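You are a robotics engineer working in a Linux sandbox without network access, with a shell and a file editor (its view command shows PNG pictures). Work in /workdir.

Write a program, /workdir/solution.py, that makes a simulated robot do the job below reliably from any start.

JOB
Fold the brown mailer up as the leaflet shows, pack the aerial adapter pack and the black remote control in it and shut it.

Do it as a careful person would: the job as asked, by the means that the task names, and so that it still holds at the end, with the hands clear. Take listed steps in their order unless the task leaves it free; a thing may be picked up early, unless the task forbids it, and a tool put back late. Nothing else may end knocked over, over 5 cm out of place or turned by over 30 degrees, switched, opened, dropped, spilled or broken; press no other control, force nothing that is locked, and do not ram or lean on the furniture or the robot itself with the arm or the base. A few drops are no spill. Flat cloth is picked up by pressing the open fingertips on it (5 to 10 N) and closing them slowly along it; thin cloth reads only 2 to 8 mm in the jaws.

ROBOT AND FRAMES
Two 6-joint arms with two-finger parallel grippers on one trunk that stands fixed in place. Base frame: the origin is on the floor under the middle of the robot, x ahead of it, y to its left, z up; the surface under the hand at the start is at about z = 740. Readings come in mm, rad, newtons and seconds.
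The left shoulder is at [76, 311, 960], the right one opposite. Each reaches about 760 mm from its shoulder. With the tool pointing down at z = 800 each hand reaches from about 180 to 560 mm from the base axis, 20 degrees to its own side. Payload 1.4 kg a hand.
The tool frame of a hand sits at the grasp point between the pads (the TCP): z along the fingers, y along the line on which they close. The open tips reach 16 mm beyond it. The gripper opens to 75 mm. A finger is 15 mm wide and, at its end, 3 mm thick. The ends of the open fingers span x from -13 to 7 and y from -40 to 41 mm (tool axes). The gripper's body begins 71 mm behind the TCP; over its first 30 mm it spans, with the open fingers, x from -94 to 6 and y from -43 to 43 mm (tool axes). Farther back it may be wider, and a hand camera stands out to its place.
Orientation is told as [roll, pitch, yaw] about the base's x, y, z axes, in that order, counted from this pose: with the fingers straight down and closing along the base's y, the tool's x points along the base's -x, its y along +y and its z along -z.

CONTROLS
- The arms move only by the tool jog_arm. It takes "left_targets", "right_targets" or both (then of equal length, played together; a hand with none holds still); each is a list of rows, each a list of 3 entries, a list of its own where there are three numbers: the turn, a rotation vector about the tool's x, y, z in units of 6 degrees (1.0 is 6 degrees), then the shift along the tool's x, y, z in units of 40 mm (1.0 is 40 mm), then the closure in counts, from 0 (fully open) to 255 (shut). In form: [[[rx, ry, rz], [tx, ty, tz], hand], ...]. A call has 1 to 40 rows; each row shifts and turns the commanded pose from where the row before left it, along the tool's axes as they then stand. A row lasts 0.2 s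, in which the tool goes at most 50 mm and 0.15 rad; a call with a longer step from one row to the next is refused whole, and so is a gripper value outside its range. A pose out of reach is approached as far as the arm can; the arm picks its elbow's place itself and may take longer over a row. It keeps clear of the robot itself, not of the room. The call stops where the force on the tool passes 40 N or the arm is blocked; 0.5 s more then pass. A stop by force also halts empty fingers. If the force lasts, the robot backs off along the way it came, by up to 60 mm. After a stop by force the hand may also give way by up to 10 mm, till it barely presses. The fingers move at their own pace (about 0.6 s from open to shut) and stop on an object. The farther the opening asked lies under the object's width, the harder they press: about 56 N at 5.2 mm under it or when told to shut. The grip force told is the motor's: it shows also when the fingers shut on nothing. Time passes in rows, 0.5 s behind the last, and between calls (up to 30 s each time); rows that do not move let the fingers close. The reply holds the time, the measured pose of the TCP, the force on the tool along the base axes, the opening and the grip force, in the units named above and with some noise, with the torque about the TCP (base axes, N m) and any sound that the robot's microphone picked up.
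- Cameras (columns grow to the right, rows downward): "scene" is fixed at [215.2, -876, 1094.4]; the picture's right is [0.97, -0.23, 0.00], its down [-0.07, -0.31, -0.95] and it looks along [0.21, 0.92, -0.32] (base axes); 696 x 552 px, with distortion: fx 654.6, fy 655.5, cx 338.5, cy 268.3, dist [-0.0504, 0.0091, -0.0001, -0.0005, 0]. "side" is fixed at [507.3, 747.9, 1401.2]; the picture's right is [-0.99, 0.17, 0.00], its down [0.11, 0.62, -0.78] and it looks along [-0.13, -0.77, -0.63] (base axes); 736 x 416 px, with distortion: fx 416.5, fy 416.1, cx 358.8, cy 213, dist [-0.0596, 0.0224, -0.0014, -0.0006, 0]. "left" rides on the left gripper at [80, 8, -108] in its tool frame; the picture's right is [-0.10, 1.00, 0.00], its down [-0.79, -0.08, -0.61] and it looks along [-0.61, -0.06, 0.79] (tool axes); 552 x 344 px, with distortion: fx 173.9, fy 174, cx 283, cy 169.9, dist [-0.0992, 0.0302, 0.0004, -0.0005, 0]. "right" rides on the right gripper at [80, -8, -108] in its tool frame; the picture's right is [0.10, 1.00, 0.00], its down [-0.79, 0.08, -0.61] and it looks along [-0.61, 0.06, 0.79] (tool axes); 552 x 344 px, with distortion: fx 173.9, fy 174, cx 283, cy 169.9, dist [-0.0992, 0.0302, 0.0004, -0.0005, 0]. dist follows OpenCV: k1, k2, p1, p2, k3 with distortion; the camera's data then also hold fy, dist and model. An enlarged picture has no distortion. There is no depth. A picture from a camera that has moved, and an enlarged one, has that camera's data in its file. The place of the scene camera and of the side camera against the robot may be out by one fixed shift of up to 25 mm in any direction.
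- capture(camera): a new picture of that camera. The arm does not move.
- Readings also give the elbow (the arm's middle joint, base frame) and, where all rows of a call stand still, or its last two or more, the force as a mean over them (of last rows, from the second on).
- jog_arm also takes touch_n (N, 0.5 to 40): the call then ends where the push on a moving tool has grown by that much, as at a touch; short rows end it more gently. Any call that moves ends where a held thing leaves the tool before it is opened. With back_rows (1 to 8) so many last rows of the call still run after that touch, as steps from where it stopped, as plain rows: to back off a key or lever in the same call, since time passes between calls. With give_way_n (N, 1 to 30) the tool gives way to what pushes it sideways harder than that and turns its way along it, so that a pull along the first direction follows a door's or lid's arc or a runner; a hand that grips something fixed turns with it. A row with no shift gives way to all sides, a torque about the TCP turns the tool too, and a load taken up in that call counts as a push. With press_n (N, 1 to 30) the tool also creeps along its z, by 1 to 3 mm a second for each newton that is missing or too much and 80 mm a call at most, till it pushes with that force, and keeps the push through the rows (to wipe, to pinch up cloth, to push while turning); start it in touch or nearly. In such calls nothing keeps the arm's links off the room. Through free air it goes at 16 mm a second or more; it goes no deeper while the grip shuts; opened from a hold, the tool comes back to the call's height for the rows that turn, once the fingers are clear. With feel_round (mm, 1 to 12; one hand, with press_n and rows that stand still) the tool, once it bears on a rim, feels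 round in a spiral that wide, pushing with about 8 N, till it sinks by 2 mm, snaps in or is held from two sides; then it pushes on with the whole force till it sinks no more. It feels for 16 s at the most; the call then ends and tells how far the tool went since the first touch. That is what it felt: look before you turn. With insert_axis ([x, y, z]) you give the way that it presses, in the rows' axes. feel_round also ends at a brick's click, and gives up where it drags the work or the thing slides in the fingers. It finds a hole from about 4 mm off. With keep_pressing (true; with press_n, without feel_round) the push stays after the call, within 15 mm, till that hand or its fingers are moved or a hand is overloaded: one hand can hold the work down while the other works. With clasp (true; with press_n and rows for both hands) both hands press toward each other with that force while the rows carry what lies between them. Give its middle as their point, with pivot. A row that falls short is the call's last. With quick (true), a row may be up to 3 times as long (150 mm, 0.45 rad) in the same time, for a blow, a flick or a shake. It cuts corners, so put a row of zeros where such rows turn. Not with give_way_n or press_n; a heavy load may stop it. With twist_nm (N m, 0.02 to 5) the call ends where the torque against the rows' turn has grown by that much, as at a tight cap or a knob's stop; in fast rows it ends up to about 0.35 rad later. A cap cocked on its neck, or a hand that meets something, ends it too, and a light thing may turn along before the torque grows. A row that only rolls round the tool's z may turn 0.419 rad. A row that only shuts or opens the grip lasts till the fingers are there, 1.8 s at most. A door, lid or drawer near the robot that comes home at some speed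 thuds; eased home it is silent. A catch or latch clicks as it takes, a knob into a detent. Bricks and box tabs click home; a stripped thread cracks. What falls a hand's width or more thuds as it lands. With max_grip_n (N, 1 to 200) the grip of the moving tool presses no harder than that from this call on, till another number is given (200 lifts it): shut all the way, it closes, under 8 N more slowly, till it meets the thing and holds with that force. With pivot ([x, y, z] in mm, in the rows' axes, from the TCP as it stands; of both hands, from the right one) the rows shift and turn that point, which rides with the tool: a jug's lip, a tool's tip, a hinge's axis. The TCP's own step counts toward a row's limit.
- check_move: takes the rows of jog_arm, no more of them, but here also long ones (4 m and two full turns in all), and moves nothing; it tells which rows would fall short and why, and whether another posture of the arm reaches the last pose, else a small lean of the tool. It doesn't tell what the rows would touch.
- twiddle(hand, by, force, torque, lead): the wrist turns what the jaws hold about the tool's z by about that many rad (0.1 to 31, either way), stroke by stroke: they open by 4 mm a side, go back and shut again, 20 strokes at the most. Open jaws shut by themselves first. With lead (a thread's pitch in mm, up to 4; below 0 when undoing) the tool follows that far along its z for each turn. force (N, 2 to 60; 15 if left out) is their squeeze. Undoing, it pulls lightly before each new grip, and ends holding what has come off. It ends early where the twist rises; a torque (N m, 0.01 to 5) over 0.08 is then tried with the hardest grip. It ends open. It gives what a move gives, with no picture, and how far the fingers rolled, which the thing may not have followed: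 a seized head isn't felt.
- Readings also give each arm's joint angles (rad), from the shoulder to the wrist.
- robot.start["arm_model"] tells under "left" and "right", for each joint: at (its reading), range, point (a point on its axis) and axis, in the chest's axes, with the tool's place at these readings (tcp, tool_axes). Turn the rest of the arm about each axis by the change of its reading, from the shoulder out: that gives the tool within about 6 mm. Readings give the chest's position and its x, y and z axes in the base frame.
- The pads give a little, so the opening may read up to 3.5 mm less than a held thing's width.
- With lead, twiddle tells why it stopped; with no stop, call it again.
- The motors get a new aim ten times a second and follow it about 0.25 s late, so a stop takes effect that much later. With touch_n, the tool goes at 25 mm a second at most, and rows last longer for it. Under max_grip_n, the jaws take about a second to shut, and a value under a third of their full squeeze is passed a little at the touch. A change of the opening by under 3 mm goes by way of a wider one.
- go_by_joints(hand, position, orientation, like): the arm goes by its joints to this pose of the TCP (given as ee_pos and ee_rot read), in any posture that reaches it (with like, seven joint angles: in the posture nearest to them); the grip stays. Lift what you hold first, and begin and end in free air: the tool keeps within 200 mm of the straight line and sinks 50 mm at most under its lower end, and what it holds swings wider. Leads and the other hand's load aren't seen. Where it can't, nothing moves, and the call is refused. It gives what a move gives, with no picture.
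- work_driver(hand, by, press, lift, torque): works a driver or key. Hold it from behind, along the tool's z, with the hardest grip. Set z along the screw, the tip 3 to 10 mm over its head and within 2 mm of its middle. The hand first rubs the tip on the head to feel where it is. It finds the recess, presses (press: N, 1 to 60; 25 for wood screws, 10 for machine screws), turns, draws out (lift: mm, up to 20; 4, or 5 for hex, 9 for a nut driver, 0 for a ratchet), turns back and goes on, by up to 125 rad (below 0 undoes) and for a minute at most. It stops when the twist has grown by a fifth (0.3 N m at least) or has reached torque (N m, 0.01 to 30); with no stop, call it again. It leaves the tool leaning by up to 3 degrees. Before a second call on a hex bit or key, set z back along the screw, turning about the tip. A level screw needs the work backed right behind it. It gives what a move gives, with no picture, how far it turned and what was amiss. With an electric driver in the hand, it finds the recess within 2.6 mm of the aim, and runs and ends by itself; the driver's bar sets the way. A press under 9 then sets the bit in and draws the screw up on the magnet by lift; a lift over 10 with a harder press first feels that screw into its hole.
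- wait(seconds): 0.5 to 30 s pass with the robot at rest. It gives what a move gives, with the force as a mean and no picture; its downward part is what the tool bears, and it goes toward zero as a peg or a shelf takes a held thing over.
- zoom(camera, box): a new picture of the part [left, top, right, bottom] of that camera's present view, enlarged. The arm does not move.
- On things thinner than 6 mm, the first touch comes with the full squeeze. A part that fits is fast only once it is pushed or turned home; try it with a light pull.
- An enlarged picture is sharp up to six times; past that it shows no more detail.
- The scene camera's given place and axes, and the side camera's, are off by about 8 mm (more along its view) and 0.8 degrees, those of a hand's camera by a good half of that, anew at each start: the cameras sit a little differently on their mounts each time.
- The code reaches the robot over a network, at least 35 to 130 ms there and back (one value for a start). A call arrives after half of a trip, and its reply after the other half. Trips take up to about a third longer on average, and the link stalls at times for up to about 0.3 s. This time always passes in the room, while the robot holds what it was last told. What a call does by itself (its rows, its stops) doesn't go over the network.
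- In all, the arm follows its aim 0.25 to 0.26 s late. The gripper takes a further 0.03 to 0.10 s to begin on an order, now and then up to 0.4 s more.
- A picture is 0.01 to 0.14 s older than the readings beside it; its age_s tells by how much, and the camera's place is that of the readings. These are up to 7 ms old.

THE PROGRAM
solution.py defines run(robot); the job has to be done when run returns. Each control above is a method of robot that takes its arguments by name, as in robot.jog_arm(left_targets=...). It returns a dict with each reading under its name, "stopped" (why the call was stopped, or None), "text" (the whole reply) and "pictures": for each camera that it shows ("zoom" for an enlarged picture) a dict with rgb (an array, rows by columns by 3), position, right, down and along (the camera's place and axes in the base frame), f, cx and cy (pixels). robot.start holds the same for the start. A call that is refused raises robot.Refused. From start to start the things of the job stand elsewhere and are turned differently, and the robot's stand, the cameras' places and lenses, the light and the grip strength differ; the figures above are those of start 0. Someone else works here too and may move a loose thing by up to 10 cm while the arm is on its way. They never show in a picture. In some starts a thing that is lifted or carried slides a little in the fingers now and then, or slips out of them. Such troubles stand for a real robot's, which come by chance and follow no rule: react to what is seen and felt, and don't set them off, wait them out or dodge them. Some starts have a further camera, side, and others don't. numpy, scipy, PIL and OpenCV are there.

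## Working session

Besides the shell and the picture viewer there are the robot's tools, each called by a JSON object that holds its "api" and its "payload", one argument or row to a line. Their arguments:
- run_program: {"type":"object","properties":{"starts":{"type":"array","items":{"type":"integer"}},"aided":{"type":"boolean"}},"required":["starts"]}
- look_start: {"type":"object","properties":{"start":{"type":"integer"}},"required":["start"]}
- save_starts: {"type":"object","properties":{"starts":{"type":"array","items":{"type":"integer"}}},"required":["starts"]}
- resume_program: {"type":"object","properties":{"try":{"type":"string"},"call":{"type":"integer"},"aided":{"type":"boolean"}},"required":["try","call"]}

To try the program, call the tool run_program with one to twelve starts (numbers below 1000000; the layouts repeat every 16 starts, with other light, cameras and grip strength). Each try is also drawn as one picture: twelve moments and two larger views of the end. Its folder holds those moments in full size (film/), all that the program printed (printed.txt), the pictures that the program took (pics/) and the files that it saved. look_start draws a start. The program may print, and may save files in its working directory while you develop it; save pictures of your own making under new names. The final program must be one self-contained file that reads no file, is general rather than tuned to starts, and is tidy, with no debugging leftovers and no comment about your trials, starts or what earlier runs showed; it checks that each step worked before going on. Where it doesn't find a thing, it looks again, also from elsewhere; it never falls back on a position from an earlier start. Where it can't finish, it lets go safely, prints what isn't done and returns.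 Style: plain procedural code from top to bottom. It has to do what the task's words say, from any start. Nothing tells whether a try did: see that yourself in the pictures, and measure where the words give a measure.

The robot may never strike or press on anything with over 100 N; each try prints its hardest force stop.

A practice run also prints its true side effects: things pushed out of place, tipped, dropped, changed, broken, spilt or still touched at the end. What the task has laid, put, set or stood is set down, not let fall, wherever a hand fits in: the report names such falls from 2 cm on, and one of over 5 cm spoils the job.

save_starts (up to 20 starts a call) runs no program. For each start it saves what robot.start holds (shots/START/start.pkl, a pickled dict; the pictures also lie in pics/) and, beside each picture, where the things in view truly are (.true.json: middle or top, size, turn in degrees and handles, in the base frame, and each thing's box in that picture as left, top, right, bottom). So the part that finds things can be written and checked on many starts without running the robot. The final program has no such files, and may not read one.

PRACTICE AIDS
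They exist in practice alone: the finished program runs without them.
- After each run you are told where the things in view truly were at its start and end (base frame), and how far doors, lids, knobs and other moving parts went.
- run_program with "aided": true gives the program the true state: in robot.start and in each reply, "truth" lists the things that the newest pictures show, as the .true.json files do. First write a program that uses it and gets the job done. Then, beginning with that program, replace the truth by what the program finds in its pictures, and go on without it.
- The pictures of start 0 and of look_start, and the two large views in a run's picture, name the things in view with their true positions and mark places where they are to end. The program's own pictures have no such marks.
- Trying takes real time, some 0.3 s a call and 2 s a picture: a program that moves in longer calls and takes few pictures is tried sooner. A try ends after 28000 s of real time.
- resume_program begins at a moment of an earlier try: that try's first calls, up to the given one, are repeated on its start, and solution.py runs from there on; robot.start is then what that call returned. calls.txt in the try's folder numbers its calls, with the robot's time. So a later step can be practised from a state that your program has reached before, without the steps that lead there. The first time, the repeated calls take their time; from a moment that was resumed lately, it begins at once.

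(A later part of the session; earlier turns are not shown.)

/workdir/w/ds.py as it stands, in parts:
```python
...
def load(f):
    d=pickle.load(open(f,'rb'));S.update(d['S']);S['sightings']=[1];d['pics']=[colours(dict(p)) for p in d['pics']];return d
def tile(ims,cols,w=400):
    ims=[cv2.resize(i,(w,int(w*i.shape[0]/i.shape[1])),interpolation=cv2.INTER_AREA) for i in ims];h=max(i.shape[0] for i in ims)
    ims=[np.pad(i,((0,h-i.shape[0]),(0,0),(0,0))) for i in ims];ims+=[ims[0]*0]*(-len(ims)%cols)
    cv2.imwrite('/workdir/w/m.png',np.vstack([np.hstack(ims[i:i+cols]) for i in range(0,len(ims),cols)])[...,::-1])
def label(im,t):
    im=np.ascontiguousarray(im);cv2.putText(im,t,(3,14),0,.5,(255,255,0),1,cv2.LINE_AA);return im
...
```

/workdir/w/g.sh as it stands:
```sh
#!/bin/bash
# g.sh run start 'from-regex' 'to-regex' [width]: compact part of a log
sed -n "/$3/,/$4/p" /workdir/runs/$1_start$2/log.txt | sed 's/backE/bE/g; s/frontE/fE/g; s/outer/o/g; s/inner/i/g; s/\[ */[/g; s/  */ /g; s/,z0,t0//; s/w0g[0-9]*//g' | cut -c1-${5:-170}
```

```bash
cd /workdir && cat src/b_motion.py src/d_steps.py
```

```text
# ---------------------------------------------------------------- moving
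# Poses are true ones unless they are called aims: an aim is what the arm has to be told, and would read.


class Trouble(Exception):
    """A step did not work and the job cannot go on."""


S = {}


def begin(robot):
    S.clear()
    S.update(robot=robot, last=robot.start, aim={}, grip={}, chain={}, error={}, usual={}, q={},
             loaded=None, clicks=0, angles={}, sightings=[], places=[], things={})
    for hand in HANDS:
        S["chain"][hand] = arm_chain(robot.start, hand)
        S["aim"][hand] = read_pose(robot.start, hand)
        S["q"][hand] = read_joints(robot.start, hand)
        S["grip"][hand] = 0
        S["error"][hand] = np.zeros(15)
        S["usual"][hand] = inverse(S["chain"][hand], own_side(hand, 350, 150, 800), S["q"][hand])[0]


def true_pose(hand, q, e):
    """The tool's pose at the joint readings q. The errors e: joints, camera mount, the arm's stand."""
    return frame(p=e[12:15]) @ forward(S["chain"][hand], q + e[:6])[0]


def where(hand):
    q = read_joints(S["last"], hand)
    return true_pose(hand, q, S["error"][hand]) @ inv(forward(S["chain"][hand], q)[0]) @ read_pose(S["last"], hand)


def fingertip(hand):
    return apply(where(hand), (0, 0, 16))


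def aimed(hand):
    q = inverse(S["chain"][hand], S["aim"][hand], S["q"][hand], limited=False)[0]
    return true_pose(hand, q, S["error"][hand])


def joints_for(hand, T, q):
    """The joint readings near q at which the tool stands at T, and by how much (mm) they miss it."""
    e = S["error"][hand]
    q, miss = inverse(S["chain"][hand], frame(p=-e[12:15]) @ T, q + e[:6], limited=False)
    return q - e[:6], miss


def within_range(hand, q):
    low, high = S["chain"][hand]["range"].T
    return np.clip(q, low + 0.02, high - 0.02)


def room_from_body(T):
    """How much nearer to the robot the tool could be before its camera or its palm met the base."""
    camera, palm = apply(T, (88, 0, -120)), apply(T, [(x, y, -80) for x in (-94, 6) for y in (-43, 43)])
    return min(camera[0] - 183 + 2 * max(0, camera[2] - 875), (palm[:, 0] - 165 + 2 * np.maximum(0, palm[:, 2] - 900)).min())


def aims_for(hand, poses):
    q, out = S["q"][hand], []
    for T in poses:
        q, miss = joints_for(hand, T, q)
        if miss + 40 * np.abs(q - within_range(hand, q)).max() > 3:
            raise Trouble(f"the {hand} hand does not reach {np.round(T[:3, 3])}")
        aim = forward(S["chain"][hand], within_range(hand, q))[0]
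        out.append(frame(p=(max(0, -room_from_body(aim)), 0, 0)) @ aim)
    return out


STIFFNESS = vec(70, 70, 56, 9.2, 9.5, 9.2) * 1000


def pressing(hand, T, force, point=(0, 0, 16), most=0.15):
    """The pose to ask of the soft arm so that it stands at T and exerts this force (N) with a point of the tool.
    No large joint is asked to give way by more than `most` (rad): the arm would count as blocked."""
    q = joints_for(hand, T, S["q"][hand])[0]
    P, points, axes = forward(S["chain"][hand], q)
    give = np.cross(axes, apply(P, point) - points) @ np.asarray(force, float) / STIFFNESS
    return true_pose(hand, q + give * most / max(most, np.abs(give[:3]).max()), S["error"][hand])


def counts(opening):
    return int(np.clip(round(255 * (1 - opening / 75.0)), 0, 255))


def row_between(A, B, grip):
    D = inv(A) @ B
    return [(rotvec(D[:3, :3]) / np.radians(6)).tolist(), (D[:3, 3] / 40).tolist(), int(grip)]


def pieces(A, B, mm, rad):
    d, a = gap(A, B)
    return max(1, int(np.ceil(max(d / mm, a / rad))))


def keep(reply):
    S["last"] = reply
    S["clicks"] += str(reply.get("heard")).count("click")
    S["q"] = {hand: read_joints(reply, hand) for hand in HANDS}
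    return reply


def stay(hand):
    """A stop leaves the arm's aim unknown, so this sets it to where the arm stands."""
    position, orientation, joints = (list(S["last"][hand + k]) for k in ("_ee_pos", "_ee_rot", "_joint angles"))
    S["aim"][hand] = read_pose(S["last"], hand)
    with suppress(S["robot"].Refused):
        keep(S["robot"].go_by_joints(hand=hand, position=position, orientation=orientation, like=joints))


def send(aims, grips=None, **options):
    """Plays equally long lists of aims (one a row) on one hand or both. Returns why it ended early, or None.
    A stop slackens both arms, so a hand that only holds takes up its aim again. Card that gives way between the
    jaws stops a call too: then both hands go on."""
    n, done, grips = len(next(iter(aims.values()))), 0, grips or {}
    while done < n:
        before, rows = dict(S["aim"]), {hand + "_targets": [] for hand in aims}
        for i in range(done, min(n, done + 40)):
            for hand, poses in aims.items():
                S["grip"][hand] = grips[hand][min(i, len(grips[hand]) - 1)] if hand in grips else S["grip"][hand]
                rows[hand + "_targets"].append(row_between(S["aim"][hand], poses[i], S["grip"][hand]))
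                S["aim"][hand] = poses[i]
        reply = keep(S["robot"].jog_arm(**rows, **options))
        why = reply["stopped"]
        for hand in HANDS:
            short = [v for k, v in reply.items() if k.startswith(hand + " hand out of reach")]
            if reply["stopped"] or short:
                stay(hand)
                why = why or short[0]
        if not why:
            done += 40
            continue
        say("   stop:", why[:110], "clicks", S["clicks"])
        slack = not S["loaded"] and re.search(r"row (\d+).*held thing left", why)
        wanted = {hand: before[hand] for hand in HANDS if hand not in aims}
        if slack:
            done += int(slack[1])
            wanted.update({hand: aims[hand][min(done, n) - 1] for hand in aims})
            S["grip"].update({hand: grips[hand][min(done, len(grips[hand])) - 1] for hand in grips})
        m = max([pieces(S["aim"][hand], T, 15, 0.1) for hand, T in wanted.items()], default=0)
        again = m > (not slack) and send({hand: [blend(S["aim"][hand], T, (j + 1) / m) for j in range(m)] for hand, T in wanted.items()})
        if again or not slack:
            return again or why
    return None


def move(paths, mm=40.0, rad=0.13, opening=None, rest=0, **options):
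    """Takes hands through lists of poses on straight lines, at `mm` a row, in step with each other.
    An opening is one number, or one for each pose."""
    at = {hand: aimed(hand) for hand in paths}
    poses, grips = {hand: [] for hand in paths}, {hand: [] for hand in opening or {}}
    for i in range(max(len(p) for p in paths.values())):
        to = {hand: p[min(i, len(p) - 1)] for hand, p in paths.items()}
        n = max(pieces(at[hand], to[hand], mm, rad) for hand in paths)
        for hand in paths:
            poses[hand] += [blend(at[hand], to[hand], (j + 1) / n) for j in range(n)]
        for hand in grips:
            span = [opening[hand]] * 2 if np.isscalar(opening[hand]) else (opening[hand][max(i - 1, 0)], opening[hand][i])
            grips[hand] += [counts(x) for x in np.linspace(*span, n + 1)[:-1]]
        at = to
    return send({hand: aims_for(hand, poses[hand] + rest * poses[hand][-1:]) for hand in paths}, grips, **options)


def jaws(hand, opening, rows=2, **options):
    """Opens or shuts a hand that stands still. Returns the opening that it reads then."""
    send({hand: rows * [S["aim"][hand]]}, {hand: [counts(opening)]}, **options)
    return S["last"][hand + "_width"]


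def tool(p, yaw=0.0, lean=0.0, toward=0.0):
    """A tool pose: fin toward `yaw`, the fingers leaning by `lean` so that they point toward `toward`."""
    t = np.radians(toward)
    return frame(rot(np.radians(lean) * vec(np.sin(t), -np.cos(t), 0)) @ rot_z(yaw) @ DOWN, p)


def own_side(hand, x, out, z, yaw=0.0, lean=0.0, toward=90.0):
    """A pose on the hand's own side; its angles count from straight ahead toward the other hand."""
    s = SIDE[hand]
    return tool((x, s * out, z), -s * yaw, lean, -s * toward)


def raised(T, mm):
    return frame(p=(0, 0, mm)) @ T


def must(why):
    if why:
        raise Trouble(f"a move was cut short: {why}")


def reaches(hand, T):
    """Whether the hand gets to T with room to spare, in its joints and from the robot's body."""
    chain, q = S["chain"][hand], S["usual"][hand]
    usual = forward(chain, q)[0]
    for t in (0.3, 0.6, 1.0):
        q, miss = joints_for(hand, blend(usual, T, t), q)
    room = np.abs(q - chain["range"].mean(1)) < np.ptp(chain["range"], axis=1) / 2 - 0.15
    return miss < 1 and room.all() and room_from_body(T) > 10 and forward(chain, q)[1][4, 0] > 195

# ---------------------------------------------------------------- finding and placing the blank

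SURVEY = [(300, 330, 970, 0), (400, 170, 970, 0), (410, 135, 940, 90)]
GAUGING = [(330, 150, 820, 90), (380, 130, 810, 0, 60), (400, 110, 800, 0, 25, 0), (380, 110, 800, 90, 45)]


def both_look(*pose, opening=75):
    must(move({hand: [own_side(hand, *pose)] for hand in HANDS}, opening={hand: opening for hand in HANDS}, rest=1))
    return [look(hand) for hand in HANDS]


def find_blank(pics):
    B, match = spot_blank(pics)
    S["places"].append(vec(*B[:2, 3], yaw_of(B)))
    if match < 0.35 or not sight_blank(pics):
        raise Trouble("the flat mailer was not found")


def follow_blank():
    """Finds the flat blank again, near its last place or else anywhere."""
    pics = both_look(350, 140, 900)
    B = search_mailer(pics, S["box"], {}, {})[0]
    S["places"].append(vec(*B[:2, 3], yaw_of(B)))
    if not sight_blank(pics):
        find_blank(pics + both_look(*SURVEY[0]))


def survey():
    """Finds the blank and gauges the arms on its outline. That counts only if it has lain still meanwhile."""
    for _ in range(3):
        S.update(sightings=[], places=[], error={hand: np.zeros(15) for hand in HANDS})
        pics = [pic for pose in SURVEY for pic in both_look(*pose)]
        find_blank(pics)
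        for pose in GAUGING:
            sight_blank(both_look(*pose))
        follow_blank()
        mm, rad = gap(S["box"], flat_at(*S["places"][0])); say("survey", len(S["sightings"]), round(mm, 1), round(rad, 3), np.sqrt(np.mean(S["dbg"] ** 2)).round(2))
        if mm < 7 and rad < 0.04:
            break
    for pic in pics:
        pic["pose"] = camera_at(pic, S["error"][pic["hand"]])
    return pics


def leaflet_foot(pics):
    """How far ahead the leaflet's stand begins."""
    votes = []
    for pic in pics:
        light, warmth = (from_above(pic, pic[k], 0) for k in ("light", "warmth"))
        bare = (np.abs(warmth) < 0.08) & (np.abs(MAP[..., 0] - 470) < 130) & (np.abs(MAP[..., 1]) < 400)
        if bare.sum() > 200:
            votes.append(np.maximum(light / np.median(light[bare]) - 1.18, warmth - 0.25).clip(-0.1, 0.1))
    blank = on_blank((MAP - S["box"][:2, 3]) @ S["box"][:2, :2]).astype(np.uint8)
    printed = (mean_vote(votes) > 0) & (MAP[..., 0] > 560) & (np.abs(MAP[..., 1]) < 200) & (cv2.dilate(blank, np.ones((7, 7))) == 0)
    parts = cv2.connectedComponentsWithStats(printed.astype(np.uint8))[2][1:]
    return min([MAP[top, 0, 0] for _, top, width, _, _ in parts if width * MAP_STEP > 80], default=620.0)


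def drag_path(A, B, far):
    """Places for the blank from A to B on which it stays short of x = far."""
    far = max(far, apply(A, BLANK_EDGE)[:, 0].max())
    path = []
    for t in np.linspace(0, 1, 25):
        T = blend(A @ frame(p=(0, 45, 0)), B @ frame(p=(0, 45, 0)), t) @ frame(p=(0, -45, 0))
        T[0, 3] -= max(0, apply(T, BLANK_EDGE)[:, 0].max() - far)
        path.append(T)
    return path


def drag_grips(path, far):
    """Two points of the blank, as far apart as can be, that the hands can follow along the path."""
    grid = np.stack(np.meshgrid(np.arange(-210, 211, 15.0), np.arange(-105, 271, 15.0)), -1).reshape(-1, 2)
    ring = 16 * np.array([(np.cos(a), np.sin(a)) for a in np.arange(8) * np.pi / 4])
    grid = grid[on_blank(grid[:, None] + ring).all(1)]
    grid = np.c_[grid, np.zeros(len(grid))]
    tracks = np.array([apply(T, grid) for T in path])
    good = {}
    for hand in HANDS:
        reach = np.hypot(tracks[..., 0] - 76, tracks[..., 1] - 311 * SIDE[hand])
        good[hand] = np.flatnonzero(((tracks[..., 0] > 285) & (reach > 230) & (reach < 450) & (tracks[..., 0] < far - 70)).all(0))
    if not len(good["left"]) or not len(good["right"]):
        return None
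    y = tracks[..., 1]
    apart = (y[:, good["left"], None] - y[:, None, good["right"]]).min(0)
    i, j = np.unravel_index(apart.argmax(), apart.shape)
    return {"left": grid[good["left"][i]], "right": grid[good["right"][j]]} if apart[i, j] > 125 else None


def drag_pass(path, grips):
    def tips(T, hand):
        x, y, z = apply(T, grips[hand])
        return own_side(hand, x, SIDE[hand] * y, z + CARD, 0, 20) @ frame(p=(0, 0, -16))

    def poses(hand):
        track = np.array([apply(T, grips[hand]) for T in path])
        way = np.gradient(track, axis=0) * len(track)
        pull = 0.55 * way / np.maximum(12, np.linalg.norm(way, axis=1))[:, None] - (0, 0, 1)
        first, last = tips(path[0], hand), tips(path[-1], hand)
        return ([raised(first, 10), first, pressing(hand, first, (0, 0, -13))]
                + [pressing(hand, tips(T, hand), 13 * f) for T, f in zip(path, pull)][::2]
                + [pressing(hand, last, 13 * pull[-1]), last, raised(last, 30)])
    must(move({hand: [raised(tips(path[0], hand), 50)] for hand in HANDS}, opening={hand: 0 for hand in HANDS}))
    must(move({hand: poses(hand) for hand in HANDS}, mm=14))


def drag_blank(goal, far):
    """Slides the flat blank to its working place under the fingertips of both hands."""
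    for _ in range(7):
        follow_blank(); note("blank", goal)
        d, a = gap(S["box"], goal)
        if d < 16 and a < 0.1:
            return
        path, grips = drag_path(S["box"], goal, far), None
        while len(path) > 2 and not (grips := drag_grips(path, far)):
            path = path[:-2]
        if not grips:
            break
        drag_pass(path, grips)
        S["box"] = path[-1]; note(f"dragged {len(path)}")
    raise Trouble("the flat mailer could not be slid into place")


def relocate(doubts=None):
    """Looks at the mailer from both sides and fits its place anew. Of the angles listed for a crease in `doubts`,
    it finds the right one. Returns the angles of the creases, and the pictures."""
    pics = both_look(385, 215, 925, opening=0)
    B, angles = search_mailer(pics, S["box"], S["angles"], doubts or {})
    B, angles, share = fit_mailer(pics, B, angles, list(angles)); seen(pics, B, angles, share, doubts)
    if share < 0.45:
        pics += both_look(*SURVEY[0], opening=0)
        B, angles = search_mailer(pics, S["box"], S["angles"], doubts or {})
        B, angles, share = fit_mailer(pics, B, angles, list(angles)); seen(pics, B, angles, share, doubts)
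    if share < 0.35:
        raise Trouble("the mailer was not found again")
    S["box"] = B
    return angles, pics
```

```bash
cd /workdir && cat src/e_fold.py
```

```text
# ---------------------------------------------------------------- folding
# Places and directions are in the mailer's frame here, mirrored in u while S["flip"] is -1.

WORK = flat_at(392, 0, -90)


def tip(p, yaw, lean, toward, opening=0, pitch=0):
    """The tool's pose with its fingertips at p; with an opening, the one that lies away from `toward`.
    A pitch turns it about the line of the jaws, so that the fin rises."""
    if S["flip"] < 0:
        p, yaw, toward = (-p[0], p[1], p[2]), 180 - yaw, 180 - toward
    R = tool((0, 0, 0), yaw, lean, toward)[:3, :3] @ rot((0, -np.radians(pitch), 0))
    return S["box"] @ frame(R, p - R @ vec(0, -np.sign(R[:, 1] @ rot_z(toward)[:, 0]) * opening / 2, 16))


def pushing(hand, T, force):
    return pressing(hand, T, S["box"][:3, :3] @ (vec(S["flip"], 1, 1) * force))


def pinned(hand, u, v, yaw, lean, toward, force=(0, 0, -9)):
    """The poses by which a shut hand comes down on the card and holds it."""
    T = tip((u, v, CARD + 2), yaw, lean, toward)
    return [frame(p=(0, 0, 25)) @ T, T, pushing(hand, T, force)]


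def on_flap(hinge, out, r, angle, off=0.0):
    """The point r from a crease, `off` behind the flap that lay toward `out` and is turned up by `angle`."""
    a, d = np.radians(angle), rot_z(out)[:, 0]
    return vec(*hinge, CARD / 2) + d * (r * np.cos(a) + off * np.sin(a)) + vec(0, 0, r * np.sin(a) - off * np.cos(a))


def edge_lift(hand, panel, spot, out, yaw, angle, push, bend, follow=1.0, pitch=0):
    """The poses by which a finger's pad takes a flat panel up by its edge, which faces `out` at `spot`, and those
    by which it lets go. It pushes against the edge with `push` N; `bend` N across the panel make its crease give."""
    n = rot_z(out)[:, 0]

    def turned(a):
        return turn_about(vec(*PANELS[panel][1], CARD / 2), vec(*PANELS[panel][2], 0), np.radians(a))

    def at(a, off, up=0.0):
        return tip(apply(turned(a), vec(*spot, CARD / 2 + up) + off * n), yaw, 5 - a * follow, out + 180, 62, pitch)

    def bearing(a, inward, up):
        return pushing(hand, at(a, -1), turned(a)[:3, :3] @ (vec(0, 0, up) - inward * n))
    path = [at(0, 14, 18), at(0, 12, -8), at(0, -10, -8), bearing(0, push / 2, -6), bearing(0, push, -6)]
    path += [bearing(angle * t, push, min(bend + 2, 20 * t)) for t in (0.03, 0.08, 0.15, 0.25, 0.4, 0.6, 0.8, 1.0)]
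    return path, [at(angle - 3, 8), at(angle - 8, 25)]


def wall_push(hand, s, u, a, newtons):
    """The pose in which a finger pushes on the back wall (s = 1) or the front wall (s = -1), turned up by a."""
    r, lean = np.interp(a, (90, 130), (50, 51)), np.interp(a, (20, 60, 90, 135, 175), (62, 72, 68, 50, 36))
    along = on_flap((0, 0), 90 * s, 0, np.interp(a, (20, 100, 130, 155), (20, 100, 150, 176)), -newtons) - (0, 0, CARD / 2)
    return pushing(hand, tip(on_flap((u, 56.5 * s), 90 * s, r, a, 4), 0, lean, -90 * s), along)


def raise_wall(hand, s, u, first):
    must(move({hand: [wall_push(hand, s, u, a, 4.5) for a in np.linspace(first, 120, 9)]}, mm=10)); note("at 120")
    move({hand: [wall_push(hand, s, u, 128, 4.5), wall_push(hand, s, u, 136, 8)]}, mm=12); note("at 136")


def overbend_wall(hand, s, u):
    """Presses a wall down over the floor so far that it springs back to upright."""
    move({hand: [wall_push(hand, s, u, a, f) for a, f in ((144, 13), (152, 17), (160, 22), (168, 26))]}, mm=12, rest=10); note("over")
    must(move({hand: [wall_push(hand, s, u, a, 0) for a in range(150, 69, -16)] + [tip((u, 135 * s, 60), 0, 60, -90 * s)]}, mm=18))


def lift_lid(folder, holder):
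    """Takes the flat lid up by its wing's edge, so that it stays a little off the table."""
    lift, leave = edge_lift(folder, "lid", (-98, 216.3), 110, 20, 29, 11, 2)
    hold = pinned(holder, -52, 95, 0, 48, 90, (-1, 3, -24))
    must(move({holder: [raised(hold[0], 30)], folder: [raised(lift[0], 30)]}, opening={holder: 0, folder: 62}))
    must(move({holder: hold}, mm=20))
    must(move({folder: lift[:5]}, mm=10)); note("push")
    must(move({folder: lift[5:]}, mm=8)); note("up")
    must(move({folder: leave + [tip((-60, 310, 90), 0, 10, -90)]}, mm=25))
    must(move({holder: hold[1::-1]}, mm=25))


def fold_back_wall(folder, holder, angle):
    """Folds the back wall up from `angle`. A flat one is first drawn up by the lid: the finger goes in close to the
    lid's crease and never slides toward it, or that crease would give instead."""
    hold = pinned(holder, -15, -26, 0, 55, 90, (0, 1, -22))
    if angle < 35:
        start = [tip((0, 320, 70), 0, 30, -90), tip((0, 320, 40), 0, 55, -90), tip((0, 305, 10), 0, 55, -90)]
        under = [(272, 10, 55), (252, 36, 72), (212, 74, 82), (172, 60, 82), (152, 48, 82), (144, 44, 80)]
        arc = ((40, 100, 80), (55, 103, 80), (70, 105, 80), (85, 106, 80), (98, 106, 80), (70, 103, 80), (50, 98, 78), (44, 48, 72))
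        under += [(*on_flap((0, 56.5), 90, r, a)[1:], lean) for a, r, lean in arc]
    else:
        start = [tip((0, 310, 100), 0, 45, -90), tip((0, 290, 55), 0, 72, -90)]
        under = [(160, 45, 75), (*on_flap((0, 56.5), 90, 50, angle, 15)[1:], 72)]
    must(move({holder: hold, folder: start}, mm=20, opening={holder: 0, folder: 0})); note("held")
    must(move({folder: [tip((0, v, w), 0, lean, -90) for v, w, lean in under]}, mm=14)); note("under")
    raise_wall(folder, 1, 0, max(angle, 50))
    overbend_wall(folder, 1, 0)
    must(move({holder: hold[1::-1] + [tip((0, -100, 80), 0, 50, 90)]}, mm=25)); note("back")


def fold_front_wall(folder, holder, angle):
    """Folds the front wall up from `angle`. To get a finger under a flat one, the holder tips the mailer by its lid."""
    def tilting(a, v=70):
        return tip(apply(turn_about(vec(0, 56.5, 0), vec(-1, 0, 0), np.radians(a)), (0, v, 205)), 0, 35, 0)
    over = [tip((0, 200, 150), 0, 30, -90), tip((0, 160, 250), 0, 42, 0), tip((0, 20, 250), 0, 42, 0), tilting(0, 20)]
    must(move({holder: over, folder: [tip((52, -170, 60), 0, 55, 90)]}, opening={holder: 0, folder: 0})); note("over")
    if angle < 25:
        must(move({holder: [tilting(a) for a in (0, 12, 24)]}, mm=12)); note("tilt")
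        must(move({folder: [tip((52, -150, 14), 0, 60, 90), tip((52, -97, 12), 0, 60, 90)]}, mm=15))
        must(move({holder: [tilting(12), tilting(0), tilting(0, 10)]}, mm=15))
        S["box"] = S["box"] @ frame(p=(0, 10, 0))
    hold = pinned(holder, -50, 22, -10, 16, 30, (0, -1, -25))
    must(move({holder: [raised(hold[0], 60)] + hold}, mm=15)); note("held")
    raise_wall(folder, -1, 52, max(angle - 10, 25))
    over = [tip((-50, 10, 90), 0, 15, 0), tip((0, 0, 190), 0, 35, 0), tip((0, 0, 255), 0, 42, 0), tip((0, 180, 255), 0, 42, 0)]
    must(move({holder: hold[1::-1] + over + [own_side(holder, 330, 300, 960)]}, mm=30)); note("lifted")
    overbend_wall(folder, -1, 52); note("front")


def pinch(hand, poses, opening):
    """Comes in along poses of the mailer's frame and shuts the jaws on card. Where it gets none, it looks again."""
    poses = [inv(S["box"]) @ T for T in poses]
    for _ in range(3):
        path = [S["box"] @ T for T in poses]
        must(move({hand: path[:2]}, opening={hand: opening}, mm=35))
        must(move({hand: path[2:]}, mm=18))
        if jaws(hand, 0, 3) > 1:
            return
        jaws(hand, opening); note("missed")
        must(move({hand: path[::-1]}, mm=25))
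        relocate()
    raise Trouble("the mailer could not be gripped")


def carry(hand, goal, fin):
    """Slides the mailer to `goal` by its front wall."""
    pinch(hand, [tip((0, v, w), fin, 0, 0) for v, w in ((-110, 110), (-56.5, 85), (-56.5, 33))], 55); note("pinch")
    held, grip = inv(S["box"]) @ where(hand), inv(S["box"]) @ tip((0, -56.5, 33), fin, 0, 0)
    path = [raised(blend(S["box"], goal, t) @ grip, 2) for t in np.linspace(0, 1, 6)]
    must(move({hand: path}, mm=20, rad=0.07))
    B = where(hand) @ inv(held)
    S["box"] = flat_at(*B[:2, 3], yaw_of(B)); note("carried")
    jaws(hand, 45)
    must(move({hand: [tip((0, -56.5, 85), fin, 0, 0)]}, mm=25))


def turn_lid_away(hand):
    """Turns the mailer in two grips till its front wall faces the robot."""
    s = S["flip"] = SIDE[OTHER[hand]]
    must(move({OTHER[hand]: [own_side(OTHER[hand], 330, 300, 960)]}))
    carry(hand, flat_at(WORK[0, 3], -50 * s, -90 + 35 * s), 0)
    must(move({hand: [own_side(hand, 300, 210, 860, yaw) for yaw in (-40, 40, 120)]}))
    carry(hand, WORK, 180)
    must(move({hand: [own_side(hand, 310, 150, 860, 90), own_side(hand, 340, 220, 880)]}))


def put_back():
    """Slides the mailer back to its working place if it has strayed."""
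    for _ in range(3):
        mm, rad = gap(S["box"], WORK)
        if mm < 28 and rad < 0.14:
            return
        hand = HANDS[int(S["box"][1, 3] < 0)]
        S["flip"] = SIDE[OTHER[hand]]
        must(move({OTHER[hand]: [own_side(OTHER[hand], 330, 300, 960)], hand: [own_side(hand, 300, 210, 860, 120)]}))
        carry(hand, WORK, 180)
        must(move({hand: [own_side(hand, 310, 150, 860, 90), own_side(hand, 340, 220, 880)]}))
        relocate()
    raise Trouble("the mailer could not be slid into place")


def wall_grip(tilt=0, shift=(0, 0, 0)):
    """The holder's pose on the front wall, with the folder's side of the mailer tilted up."""
    return tip(apply(turn_about(vec(-93, 0, 0), vec(0, -1, 0), np.radians(tilt)), vec(-54, -56.5, 41) + shift), 0, 38 + tilt, 0)


def hold_front(holder, folder):
    """The holder pinches the front wall and presses the mailer down by it."""
    S["flip"] = SIDE[holder]
    must(move({folder: [tip((210, 0, 120), 60, 40, 180)]}, opening={folder: 0}))
    pinch(holder, [wall_grip(0, shift) for shift in ((-70, -35, 95), (-12, -20, 55), (-3, -20, 10), (0, 0, 0))], 55)
    must(move({holder: [pushing(holder, wall_grip(), (0, 0, -16))]}, mm=15)); note("held")


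def let_go(holder):
    must(move({holder: [wall_grip()]}, mm=15))
    jaws(holder, 40)
    must(move({holder: [wall_grip(0, (-12, 0, 55)), wall_grip(0, (-140, 0, 95))]}, mm=25)); note("let go")


def fold_ears(folder):
    """Folds both ears on the folder's side in, nearly flat against their walls. The back ear is pushed low down
    at first: a higher push would turn its wall instead."""
    def back(e, r=38, off=7):
        u, v = rot_z(-e)[:2, :2] @ (r, off)
        w, yaw, lean, toward = (np.interp(e, (40, 100, 165), x) for x in ((11, 24, 28), (88, 40, 20), (58, 46, 46), (180, 158, 132)))
        return tip((90 + u, 56.5 + v, w), yaw, lean, toward)

    def front(e, r=38, off=7):
        u, v = rot_z(-e)[:2, :2] @ (r, off)
        return tip((90 + u, -56.5 - v, 28), 20, 45, np.interp(e, (0, 90, 165), (170, 183, 202)))
    up = frame(p=(0, 0, 25))
    for at in (back, front):
        must(move({folder: [up @ at(-10, 95, 20), up @ at(-40, 60, 20), at(-40, 50, 18)]}, mm=30))
        must(move({folder: [at(e) for e in range(-40, 211, 25)]}, mm=14, rest=4)); note("flat")
        must(move({folder: [at(e) for e in (170, 140, 110)] + [at(100, 40, 25), up @ at(100, 50, 70)]}, mm=18)); note("ear")
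    must(move({folder: [tip((200, -20, 110), 60, 40, 180)]}, mm=25))


def roll_side(folder, holder):
    """Stands a side wall up and rolls its inner half over the ears till its tabs sit in the floor's slots."""
    def at(u, w, lean, opening=0, v=-30, pitch=10):
        return tip((u, v, w), 90, lean, 180, opening, pitch)
    behind = [tip(p, 90, 67, 180) for p in ((190, 50, 50), (160, 92, 32), (76, 92, 32), (76, 64, 35), (76, 82, 35), (165, 82, 35))]
    must(move({folder: behind[:3]}, mm=30))
    must(move({folder: [behind[3], pushing(folder, behind[3], (0, -3, 0))]}, mm=12, rest=2)); note("upright")
    must(move({folder: behind[4:] + [at(255, 50, 55, v=0), at(255, 25, 55)]}, mm=30))
    must(move({holder: [wall_grip(), wall_grip(9, (0, 0, 4))]}, mm=15, rad=0.05)); note("tilted")
    must(move({folder: [at(250, 10, 58), at(185, 10, 58)]}, mm=20)); note("under")
    must(move({holder: [wall_grip(), pushing(holder, wall_grip(), (0, 0, -16))]}, mm=15, rad=0.05)); note("down")
    arc = [at(93.3 + 78 * np.cos(a), 1.5 + 78 * np.sin(a), 60, 0, 35 * a - 37, 19 * a + 6) for a in np.radians(np.arange(12, 93, 10))]
    must(move({folder: arc}, mm=12)); note("stands")
    if np.linalg.norm(fingertip(folder) - apply(arc[-1], (0, 0, 16))) > 14:
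        must(move({folder: [at(170, 70, 60), at(230, 120, 40)]}, mm=20)); note("blocked")
        return
    must(move({folder: [at(130, 22, 60, 75, 20, 38)]}, mm=12, opening={folder: 75}))
    roll = ((94, 24, 60, 75), (94, 22, 45, 70), (94, 21, 32, 58), (94, 20, 18, 44), (94, 20, 6, 32), (93, 22, 0, 22), (93, 22, 0, 22))
    path = [pushing(folder, at(*r, 22, 42), (0, 0, -f)) for r, f in zip(roll, (0, 2, 4, 4, 4, 2, 0))]
    must(move({folder: path}, mm=12, rad=0.09, opening={folder: [r[3] for r in roll]})); note("rolled")
    must(move({holder: [wall_grip()]}, mm=15))
    S["clicks"] = 0
    palm = at(90, 12, 0, 0, 25, 47)
    for _ in range(4):
        for _ in range(3):
            width = jaws(folder, 5, 1)
            if width < 10.5:
                break
        note("squeezed")
        jaws(folder, 14, 1)
        jaws(folder, width + 0.5, 3); note("gripped")
        must(move({folder: [pressing(folder, palm, (0, 0, -f), (6, 0, -71)) for f in (0, 10, 20, 28)]}, mm=6, rest=4)); note(f"palm {S['clicks']}")
        must(move({folder: [palm]}, mm=15))
        if S["clicks"] >= 2:
            break
        jaws(folder, 22, 1)
        must(move({folder: [path[-1]]}, mm=12))
    jaws(folder, 30, 1)
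    must(move({folder: [at(90, 90, 0, 0, 15, 40), at(200, 120, 25)]}, mm=25)); note("seated")
```

```bash
cd /workdir && echo == 20; w/g.sh 084 20 'MARK placed' 'MARK end' 220; echo == 25; w/g.sh 084 25 'survey' 'MARK end' 220
```

```text
== 20
MARK placed call 51
push t=99 L[63 89 -2]F[-2 -1 24] R[82 183 3]F[6 10 4]w63g5 off0,-1,0,z1,t0 
up t=102 R[82 169 44]F[4 10 5]w63g6 off0,-1,0,z1,t0 lid=33 wing+=5
held t=111 L[17 -29 -2]F[-2 1 20] R[-2 306 12]F[0 0 1] off0,-1,0 lid=9
under t=119 R[-3 97 45]F[1 5 3] off0,-1,0 back=46 lid=16 wing+=1
at 120 t=122 R[-1 31 50]F[1 3 3] off0,-1,0 back=116
at 136 t=123 R[0 24 32]F[0 2 5] off0,-1,0 back=134
over t=129 R[5 18 11]F[-1 3 24] off0,-1,0 back=160 bE+=-72 bE-=-72 lid=-24
back t=136 L[1 -99 79]F[1 1 -1] R[2 135 58]F[-1 -1 -1] off0,-1,0 back=89 bE+=-36 bE-=-36 lid=-1
SEEN fold_back drift0,-1,0 at 392,83,179 err1,1,0.1 sh0.94 back=89>89 lid=-1>-1
MARK fold_back call 67
over t=146 L[-53 -169 61]F[1 1 0] R[-2 18 209]F[-1 -1 1] off-1,-1,-0 
tilt t=149 R[-1 150 182]F[0 -1 0] off-1,6,-0,z15,t8 back=72 bE+=-31 bE-=-31
held t=159 L[-51 -109 7]F[-1 -1 -2] R[52 19 1]F[0 1 29] off1,0,1 back=83 bE+=-28 front=12
at 120 t=163 L[-54 -33 49]F[-2 -3 3] off0,2,-0 bE-=-29 front=112
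at 136 t=164 L[-52 -22 32]F[0 0 5] off0,2,-0 front=134
 stop: row 13 (row 13: the arm would meet the other arm; short by 13.0 mm and 0.017 rad) clicks 0
EXC Trouble('a move was cut short: row 13 (row 13: the arm would meet the other arm; short by 13.0 mm and 0.017 rad)') ['fold_front:fold_front_wall(folder, holder, angle)', 'fold_front_wall:must(move({holder: hold[1::-1]
fail t=168 R[-1 -1 193]F[-1 -1 0] off0,2,-0 
MARK end call 85
== 25
survey 16 0.3 0.001 0.61
surveyed t=28 L[-157 187 145]F[0 0 -1]w75g0 R[34 -18 144]F[0 -2 0]w75g0 off-5,4,-0 
foot 628.0
THING aerial [240. -448.] 0.85 (array([3.4, 5.1]), 0)
taken t=39 R[166 -327 5]F[-1 0 1]w44g29 off-5,4,-0 
parked t=44 R[264 -196 6]F[0 -1 1]w70g0 off-5,4,-0 
THING black [331. 259.] 0.87 (array([-1.2, 1.9]), -1)
taken t=55 L[-255 260 7]F[0 0 1]w39g30 R[145 -134 134]F[1 -1 0]w70g0 off-5,4,-0 
parked t=61 L[-317 426 8]F[0 0 0]w65g0 off-5,4,-0 
MARK lay_out call 40
blank t=65 L[-156 185 144]F[-1 0 -1]w75g0 R[36 -20 146]F[-1 -1 -1]w75g0 off-5,4,-0 vs wanted -49,-19,-43
 stop: stopped in row 28 (left hand): the force on the tool passed its limit at 40 N (the readings are from after the clicks 0
EXC Trouble('a move was cut short: stopped in row 28 (left hand): the force on the tool passed its limit at 40 N (the readings are from after the stop); the commanded pose is now the measured one') ['drag_blank:drag_pass
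fail t=76 L[-214 177 3]F[0 1 0] R[162 57 4]F[1 1 0] off22,44,41,z1,t0 
MARK end call 56
```

```bash
cd /workdir && sed -n '/^def spot_thing/,$p' src/c_vision.py | head -90; grep -n "^def \|^[A-Z_]* =" src/c_vision.py; grep -h PACKED runs/084_*/log.txt
```

```text
def spot_thing(pics, name, near=None, floor=0):
    """The thing's place, with its length along the first axis; None if it is not seen on the table, or near `near`."""
    length, _, height = THINGS[name]

    def match(grid, yaws):
        step, votes, shapes = grid[1, 0, 0] - grid[0, 0, 0], [], []
        for colour, (low, high) in PATCHES[name].items():
            outside = (np.abs(square(int(70 / step), step) - (0, (low + high) / 2)) - (length / 2, (high - low) / 2)).max(-1)
            inner, rim = np.clip(0.5 - outside / step, 0, 1), np.clip(0.5 - (outside - 10) / step, 0, 1)
            shapes.append(inner / inner.sum() - (rim - inner) / (rim - inner).sum())
            heights = floor + height * (vec(0.1, 0.9) if colour == "black" else vec(1))
            votes.append(mean_vote([colour_votes(pic, colour, grid, heights) for pic in pics]))
        votes = np.dstack(votes)
        votes[(grid[..., 0] < 150) | (grid[..., 0] > 700) | (np.abs(grid[..., 1]) > 640)] = -1
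        return best_match(votes, grid, np.dstack(shapes).astype(np.float32), yaws)
    T = match(MAP if near is None else square(45, 4.0) + near[:2, 3], range(0, 360, 10))[0]
    T, score = match(square(85, 1.0) + T[:2, 3], yaw_of(T) + np.arange(-10, 11, 2)); S["dbg"] = score
    return T if score > (0.35 if near is None else 0.5) else None


def find_edges(pic, px, across, reach):
    """How far along `across` the nearest step from card to not card lies from each pixel; nan if none."""
    s = np.arange(-reach - 1, reach + 1.01, 0.25)
    profile = sample(pic["brown"], px[:, None] + s[None, :, None] * across[:, None])
    step = np.nan_to_num(profile[:, :-8] - profile[:, 8:])
    s = s[4:-4]
    k = (step * np.exp(-0.5 * (s / reach) ** 2)).argmax(1)
    found = (step[np.arange(len(k)), k] > 9) & (k > 0) & (k < len(s) - 1)
    return np.where(found, s[k], np.nan)


def edge_pixels(pic, view, points, normals, along):
    """The pixels of edge points, and the picture's direction across the edge, away from the card."""
    P = apply(view, points)
    P[np.hypot(P[:, 0], P[:, 1]) > 2.4 * P[:, 2]] = np.nan
    px = project(pic, P)
    t = project(pic, apply(view, points + 0.5 * along)) - px
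    outward = project(pic, apply(view, points + 0.5 * normals)) - px
    across = np.c_[t[:, 1], -t[:, 0]] / (np.linalg.norm(t, axis=1)[:, None] + 1e-9)
    return px, across * np.sign((across * outward).sum(1))[:, None]


def fit_camera(pic, B, reaches=(24, 24, 16, 16, 12, 8, 5, 3, 3, 2)):
    """The camera's pose in the frame of the flat blank, its covariance, and the share of edges that fit."""
    C = inv(B) @ pic["pose"]
    scale = vec(1, 1, 1, 0.004, 0.004, 0.004)
    along = np.cross((0, 0, 1.0), BLANK_NORMAL)
    for reach in reaches:
        px, across = edge_pixels(pic, inv(C), BLANK_EDGE, BLANK_NORMAL, along)
        seen = np.isfinite(sample(pic["brown"], px))
        miss = find_edges(pic, px, across, reach)
        ok = np.isfinite(miss)
        if ok.sum() < 40:
            return C, None, 0.0
        J = np.array([((project(pic, apply(inv(C @ twist(d)), BLANK_EDGE[ok])) - px[ok]) * across[ok]).sum(1)
                      for d in np.diag(0.1 * scale)]).T / 0.1
        J, miss, x = np.nan_to_num(J), miss[ok], np.zeros(6)
        for _ in range(6):
            weight = 1 / (1 + ((miss - J @ x) / max(0.5, reach / 5)) ** 2)
            H = J.T @ (J * weight[:, None]) + 0.02 * np.eye(6)
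            x = np.linalg.solve(H, J.T @ (weight * miss))
        C = C @ twist(x * scale)
    return C, 4 * np.linalg.inv(H) * np.outer(scale, scale), (np.abs(miss) < 1).sum() / seen.sum()


def sight_blank(pics):
    """Adds these pictures of the flat blank, which lies at the newest of S["places"], to what is known of the arms."""
    count = 0
    for pic in pics:
        pic["pose"] = camera_at(pic, S["error"][pic["hand"]])
        C, cov, share = fit_camera(pic, flat_at(*S["places"][-1]))
        pic["dbg"] = (C, share)
        if share > 0.5:
            cov = cov + np.diag(np.r_[3 * [0.6], 3 * [0.004]] ** 2)
            keep = {k: pic[k] for k in ("hand", "q", "mount")}
            S["sightings"].append((keep, len(S["places"]) - 1, C, np.linalg.inv(np.linalg.cholesky(cov))))
            count += 1
    if count:
        adjust()
    return count


ERROR_MEAN = np.r_[np.radians([0, -0.5, 0.8]), np.zeros(12)]
ERROR_SD = np.r_[np.radians([0.6, 0.3, 0.5, 3.0, 2.0, 3.0]), 6, 6, 6, np.radians([0.4, 0.4, 0.3]), 4, 4, 4]


def slope(f, x, step):
    y = f(x)
    return y, np.array([f(x + d) - y for d in np.diag(step)]).T / step

5:def camera_pose(pic):
10:def project(pic, P):
22:def rays(pic, px):
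31:def sample(image, px):
40:def outline_points(polygon, spacing):
55:def in_polygon(polygon, P):
64:def on_blank(P):
68:def blank_edges(spacing=4.0):
86:def hand_hulls(opening):
96:def hidden_by_hands(pic):
113:def camera_at(pic, e):
117:def colours(pic):
130:def prepare(pic, hand):
137:def look(hand):
141:MAP_STEP = 4.0
142:MAP = np.stack(np.meshgrid(np.arange(40, 860, MAP_STEP), np.arange(-700, 700, MAP_STEP), indexing="ij"), -1)
145:def from_above(pic, image, height, grid=MAP):
152:def flat_at(x, y, yaw):
156:def square(half, step):
160:def mean_vote(votes):
165:def best_match(vote, grid, shape, yaws):
178:def card_likeness(pic):
182:def spot_blank(pics):
189:THINGS = {"aerial adapter pack": (80, 45, 20), "black remote control": (92, 40, 18)}
190:PATCHES = {"aerial adapter pack": {"blue": (8.5, 22.5), "white": (-22.5, 8.5)}, "black remote control": {"black": (-20, 20)}}
193:def colour_votes(pic, colour, grid, heights):
208:def spot_thing(pics, name, near=None, floor=0):
228:def find_edges(pic, px, across, reach):
239:def edge_pixels(pic, view, points, normals, along):
250:def fit_camera(pic, B, reaches=(24, 24, 16, 16, 12, 8, 5, 3, 3, 2)):
273:def sight_blank(pics):
290:ERROR_MEAN = np.r_[np.radians([0, -0.5, 0.8]), np.zeros(12)]
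291:ERROR_SD = np.r_[np.radians([0.6, 0.3, 0.5, 3.0, 2.0, 3.0]), 6, 6, 6, np.radians([0.4, 0.4, 0.3]), 4, 4, 4]
294:def slope(f, x, step):
299:def adjust():
329:PLAIN = {"f": 100.0, "cx": 220.0, "cy": 140.0}
330:PLAIN_RAYS = np.dstack([*np.meshgrid((np.arange(440) - 220) / 100, (np.arange(280) - 140) / 100), np.ones((280, 440))])
331:PANEL_EDGES = {name: outline_points(panel[3], 4.0) for name, panel in PANELS.items()}
334:def silhouette(view, frames):
348:def card_votes(pic):
356:def overlap(pics, B, angles):
361:def search_mailer(pics, B, angles, doubts):
375:def outline_seen(pic, view, frames):
393:def fit_mailer(pics, B, angles, free, reaches=(10, 8, 5, 3, 3, 2)):
PACKED aerial 0.68 26,4,-0
PACKED black  0.42 None
PACKED aerial 0.72 29,7,3
PACKED black  0.36 None
PACKED aerial 0.71 27,4,-1
PACKED black  0.43 None
PACKED aerial 0.7 28,4,1
PACKED black  0.19 None
PACKED black  0.44 None
PACKED aerial 0.73 29,7,3
PACKED black  0.19 None
PACKED aerial 0.68 26,3,-0
PACKED black  0.41 None
```

```bash
cd /workdir && sed -n '86,207p' src/c_vision.py; cat w/ds.py; ls runs/084_start29/*packed*
```

```text
def hand_hulls(opening):
    """The gripper as convex pieces, in its tool frame."""
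    hulls = [[(x, y, z) for x in (-94, 6) for y in (-43, 43) for z in (-92, -69)],
             [(-44 + 33 * np.cos(a), 33 * np.sin(a), z) for a in np.arange(0, 6.2, 0.5) for z in (-92, -200)]]
    for s in (1, -1):
        hulls.append([(x, s * (opening / 2 + y), z) for z, fin, thick in ((16, -6, 3), (-54, -86, 24), (-71, -90, 24))
                      for x in (fin, 7) for y in (-0.5, thick)])
    return [np.array(h, float) for h in hulls]


def hidden_by_hands(pic):
    mask = np.zeros(pic["rgb"].shape[:2], np.uint8)
    view = inv(pic["pose"])
    for hand, (T, opening) in pic["hands"].items():
        hulls = hand_hulls(opening)
        if hand != pic["hand"]:
            hulls.append(np.array([(x, y, z) for x in (-14, 106) for y in (-24, 24) for z in (-138, -102)], float))
        for hull in hulls:
            edges = np.linspace(hull[:, None], hull[None], 5).reshape(-1, 3)
            P = apply(view @ T, edges)
            P = P[(P[:, 2] > 16) & (np.hypot(P[:, 0], P[:, 1]) < 2.6 * P[:, 2])]
            if len(P) > 2:
                cv2.fillConvexPoly(mask, cv2.convexHull(np.round(project(pic, P)).astype(np.int32)), 1)
    size = 7 if S["sightings"] else 25
    return cv2.dilate(mask, np.ones((size, size), np.uint8)) > 0


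def camera_at(pic, e):
    return true_pose(pic["hand"], pic["q"], e) @ twist(e[6:12]) @ pic["mount"]


def colours(pic):
    """Adds the images that the search works on. They are nan where a hand is in the way."""
    rgb = cv2.GaussianBlur(pic["rgb"].astype(np.float32), (0, 0), 0.6)
    hidden = hidden_by_hands(pic)
    warmth = np.log((rgb[..., 0] + 4) / (rgb[..., 2] + 4))
    grey = (np.abs(warmth - 0.03) < 0.17) & (rgb[..., 1] > 70) & ~hidden
    level = np.median(warmth[grey]) if grey.sum() > 2000 else 0.03
    pic["warmth"] = np.where(hidden, np.nan, warmth - level).astype(np.float32)
    pic["brown"] = np.where(hidden, np.nan, rgb[..., 0] - np.exp(level) * rgb[..., 2]).astype(np.float32)
    pic["light"] = np.where(hidden, np.nan, rgb.mean(-1)).astype(np.float32)
    return pic


def prepare(pic, hand):
    pic = dict(pic, hand=hand, q=read_joints(S["last"], hand), hands={h: (where(h), S["last"][h + "_width"]) for h in HANDS})
    pic["mount"] = inv(forward(S["chain"][hand], pic["q"])[0]) @ camera_pose(pic)
    pic["pose"] = camera_at(pic, S["error"][hand])
    return colours(pic)


def look(hand):
    return prepare(S["robot"].capture(camera=hand)["pictures"][hand], hand)


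MAP_STEP = 4.0
MAP = np.stack(np.meshgrid(np.arange(40, 860, MAP_STEP), np.arange(-700, 700, MAP_STEP), indexing="ij"), -1)


def from_above(pic, image, height, grid=MAP):
    """A picture's image laid out on a grid at this height over the table; nan where it is not seen."""
    P = apply(inv(pic["pose"]), np.dstack([grid, np.full(grid.shape[:2], TABLE + height)]))
    P[np.hypot(P[..., 0], P[..., 1]) > 2.4 * P[..., 2]] = np.nan
    return sample(image, project(pic, P))


def flat_at(x, y, yaw):
    return frame(rot_z(yaw), (x, y, TABLE))


def square(half, step):
    return np.stack(np.meshgrid(*2 * [np.arange(-half, half + 1) * step], indexing="ij"), -1)


def mean_vote(votes):
    votes = np.array(votes)
    return (np.nansum(votes, 0) / np.maximum(1, np.isfinite(votes).sum(0))).astype(np.float32)


def best_match(vote, grid, shape, yaws):
    """Where on the grid, and turned by which of the yaws, the shape agrees best with the votes; and how well."""
    half = len(shape) // 2
    padded, best = cv2.copyMakeBorder(vote, *4 * [half], cv2.BORDER_CONSTANT), (None, -9.0)
    for yaw in yaws:
        turned = cv2.warpAffine(shape, cv2.getRotationMatrix2D((half, half), float(yaw), 1), shape.shape[:2])
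        score = cv2.matchTemplate(padded, turned, cv2.TM_CCORR) / np.abs(shape).sum()
        i = np.unravel_index(score.argmax(), score.shape)
        if score[i] > best[1]:
            best = (flat_at(*grid[i], yaw), score[i])
    return best


def card_likeness(pic):
    return (np.clip((pic["warmth"] - 0.21) / 0.1, -1, 1) * np.clip(pic["light"] / 30 - 0.3, 0, 1)).astype(np.float32)


def spot_blank(pics):
    """The place of the flat blank, to a centimetre or two, and how well it matches there (0 to 1)."""
    shape = on_blank(square(80, MAP_STEP)).astype(np.float32)
    shape = 2 * shape - cv2.dilate(shape, np.ones((13, 13), np.uint8))
    return best_match(mean_vote([from_above(pic, card_likeness(pic), CARD) for pic in pics]), MAP, shape, range(-180, 180, 3))


THINGS = {"aerial adapter pack": (80, 45, 20), "black remote control": (92, 40, 18)}
PATCHES = {"aerial adapter pack": {"blue": (8.5, 22.5), "white": (-22.5, 8.5)}, "black remote control": {"black": (-20, 20)}}


def colour_votes(pic, colour, grid, heights):
    """Above 0 where, at all these heights, the picture shows the colour. Light and dark count against what is around."""
    step, votes = grid[1, 0, 0] - grid[0, 0, 0], []
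    for height in heights:
        light, warmth = (from_above(pic, pic[k], height, grid) for k in ("light", "warmth"))
        around = np.where(np.isfinite(light), light, np.nanmedian(pic["light"])).astype(np.uint8)
        light = light / (1.0 + cv2.medianBlur(around, int(140 / step) | 1))
        votes.append({"black": np.minimum((0.62 - light) / 0.1, (0.25 - warmth) / 0.08),
                      "white": np.minimum((light - 1.08) / 0.08, (0.2 - warmth) / 0.05),
                      "blue": (-0.35 - warmth) / 0.15}[colour])
    vote = np.min(votes, 0).clip(-1, 1).astype(np.float32)
    filled = cv2.morphologyEx(np.nan_to_num(vote, nan=-1), cv2.MORPH_CLOSE, np.ones(2 * [int(14 / step) | 1], np.uint8))
    return np.where(np.isfinite(vote), filled, np.nan)


# dataset helpers; exec after col.py
def redo(p):
    """rebuild a prepared picture from a dump"""
    pic=dict(p)
    rgb = cv2.GaussianBlur(pic["rgb"].astype(np.float32), (0, 0), 0.6)
    return colours(pic)
def load(f):
    d=pickle.load(open(f,'rb'));S.update(d['S']);S['sightings']=[1];d['pics']=[colours(dict(p)) for p in d['pics']];return d
def tile(ims,cols,w=400):
    ims=[cv2.resize(i,(w,int(w*i.shape[0]/i.shape[1])),interpolation=cv2.INTER_AREA) for i in ims];h=max(i.shape[0] for i in ims)
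    ims=[np.pad(i,((0,h-i.shape[0]),(0,0),(0,0))) for i in ims];ims+=[ims[0]*0]*(-len(ims)%cols)
    cv2.imwrite('/workdir/w/m.png',np.vstack([np.hstack(ims[i:i+cols]) for i in range(0,len(ims),cols)])[...,::-1])
def label(im,t):
    im=np.ascontiguousarray(im);cv2.putText(im,t,(3,14),0,.5,(255,255,0),1,cv2.LINE_AA);return im
def thing_truth(d):
    t=[t for t in d['truth'] if t['name']==d['name']]
    return t and (flat_at(*t[0]['centre'][:2],t[0]['yaw']+90*(t[0]['size'][1]>t[0]['size'][0])),t[0])ls: cannot access 'runs/084_start29/*packed*': No such file or directory
```

```bash
cd /workdir && ls runs/084_start29/ | grep pack; cat w/col.py | head -20; cat > w/v5.py <<'E'
exec(open('/workdir/w/col.py').read());exec(open('/workdir/w/ds.py').read())
import glob
ims=[]
for s in (29,19,17):
    f=sorted(glob.glob(f'/workdir/runs/084_start{s}/d_box_*_pack.pkl'))[-1]
    d=load(f)
    for p in d['pics']:
        ims.append(label(p['rgb'].copy(),f'{s} {p["hand"]}'))
tile(ims,2,552)
E
python3 w/v5.py
```

```text
d_box_13_pack.pkl
d_box_16_pack.pkl
# offline clearance / reach helper
import pickle,sys,glob
for f in sorted(glob.glob('/workdir/src/[a-y]_*.py')): exec(open(f).read())
exec(open('/workdir/w/dev.py').read())
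class R0: start=pickle.load(open('/workdir/shots/15/start.pkl','rb'))
begin(R0)
def boxpts(x,y,z,d=6):
    g=np.array(np.meshgrid(*[np.linspace(a,b,max(2,int(abs(b-a)/d)+1)) for a,b in (x,y,z)])).reshape(3,-1).T
    return g
def hand_parts(w):
    P={}
    for s,n in ((1,'f+'),(-1,'f-')):
        pts=[]
        for z in np.r_[16:-57:-3,-57:-72:-5]:
            t=np.interp(-z,[-16,12,54,71],[3,7.5,26,26]);xf=np.interp(-z,[-16,57],[-5.5,-90])
            for x in np.linspace(xf,6.5,max(3,int((6.5-xf)/4))):
                for y in (0,t/2,t): pts.append((x,s*(w/2+y),z))
        P[n]=np.array(pts)
    P['body']=boxpts((-94,6),(-43,43),(-92,-71))
    a=np.radians(np.arange(0,360,15))
```

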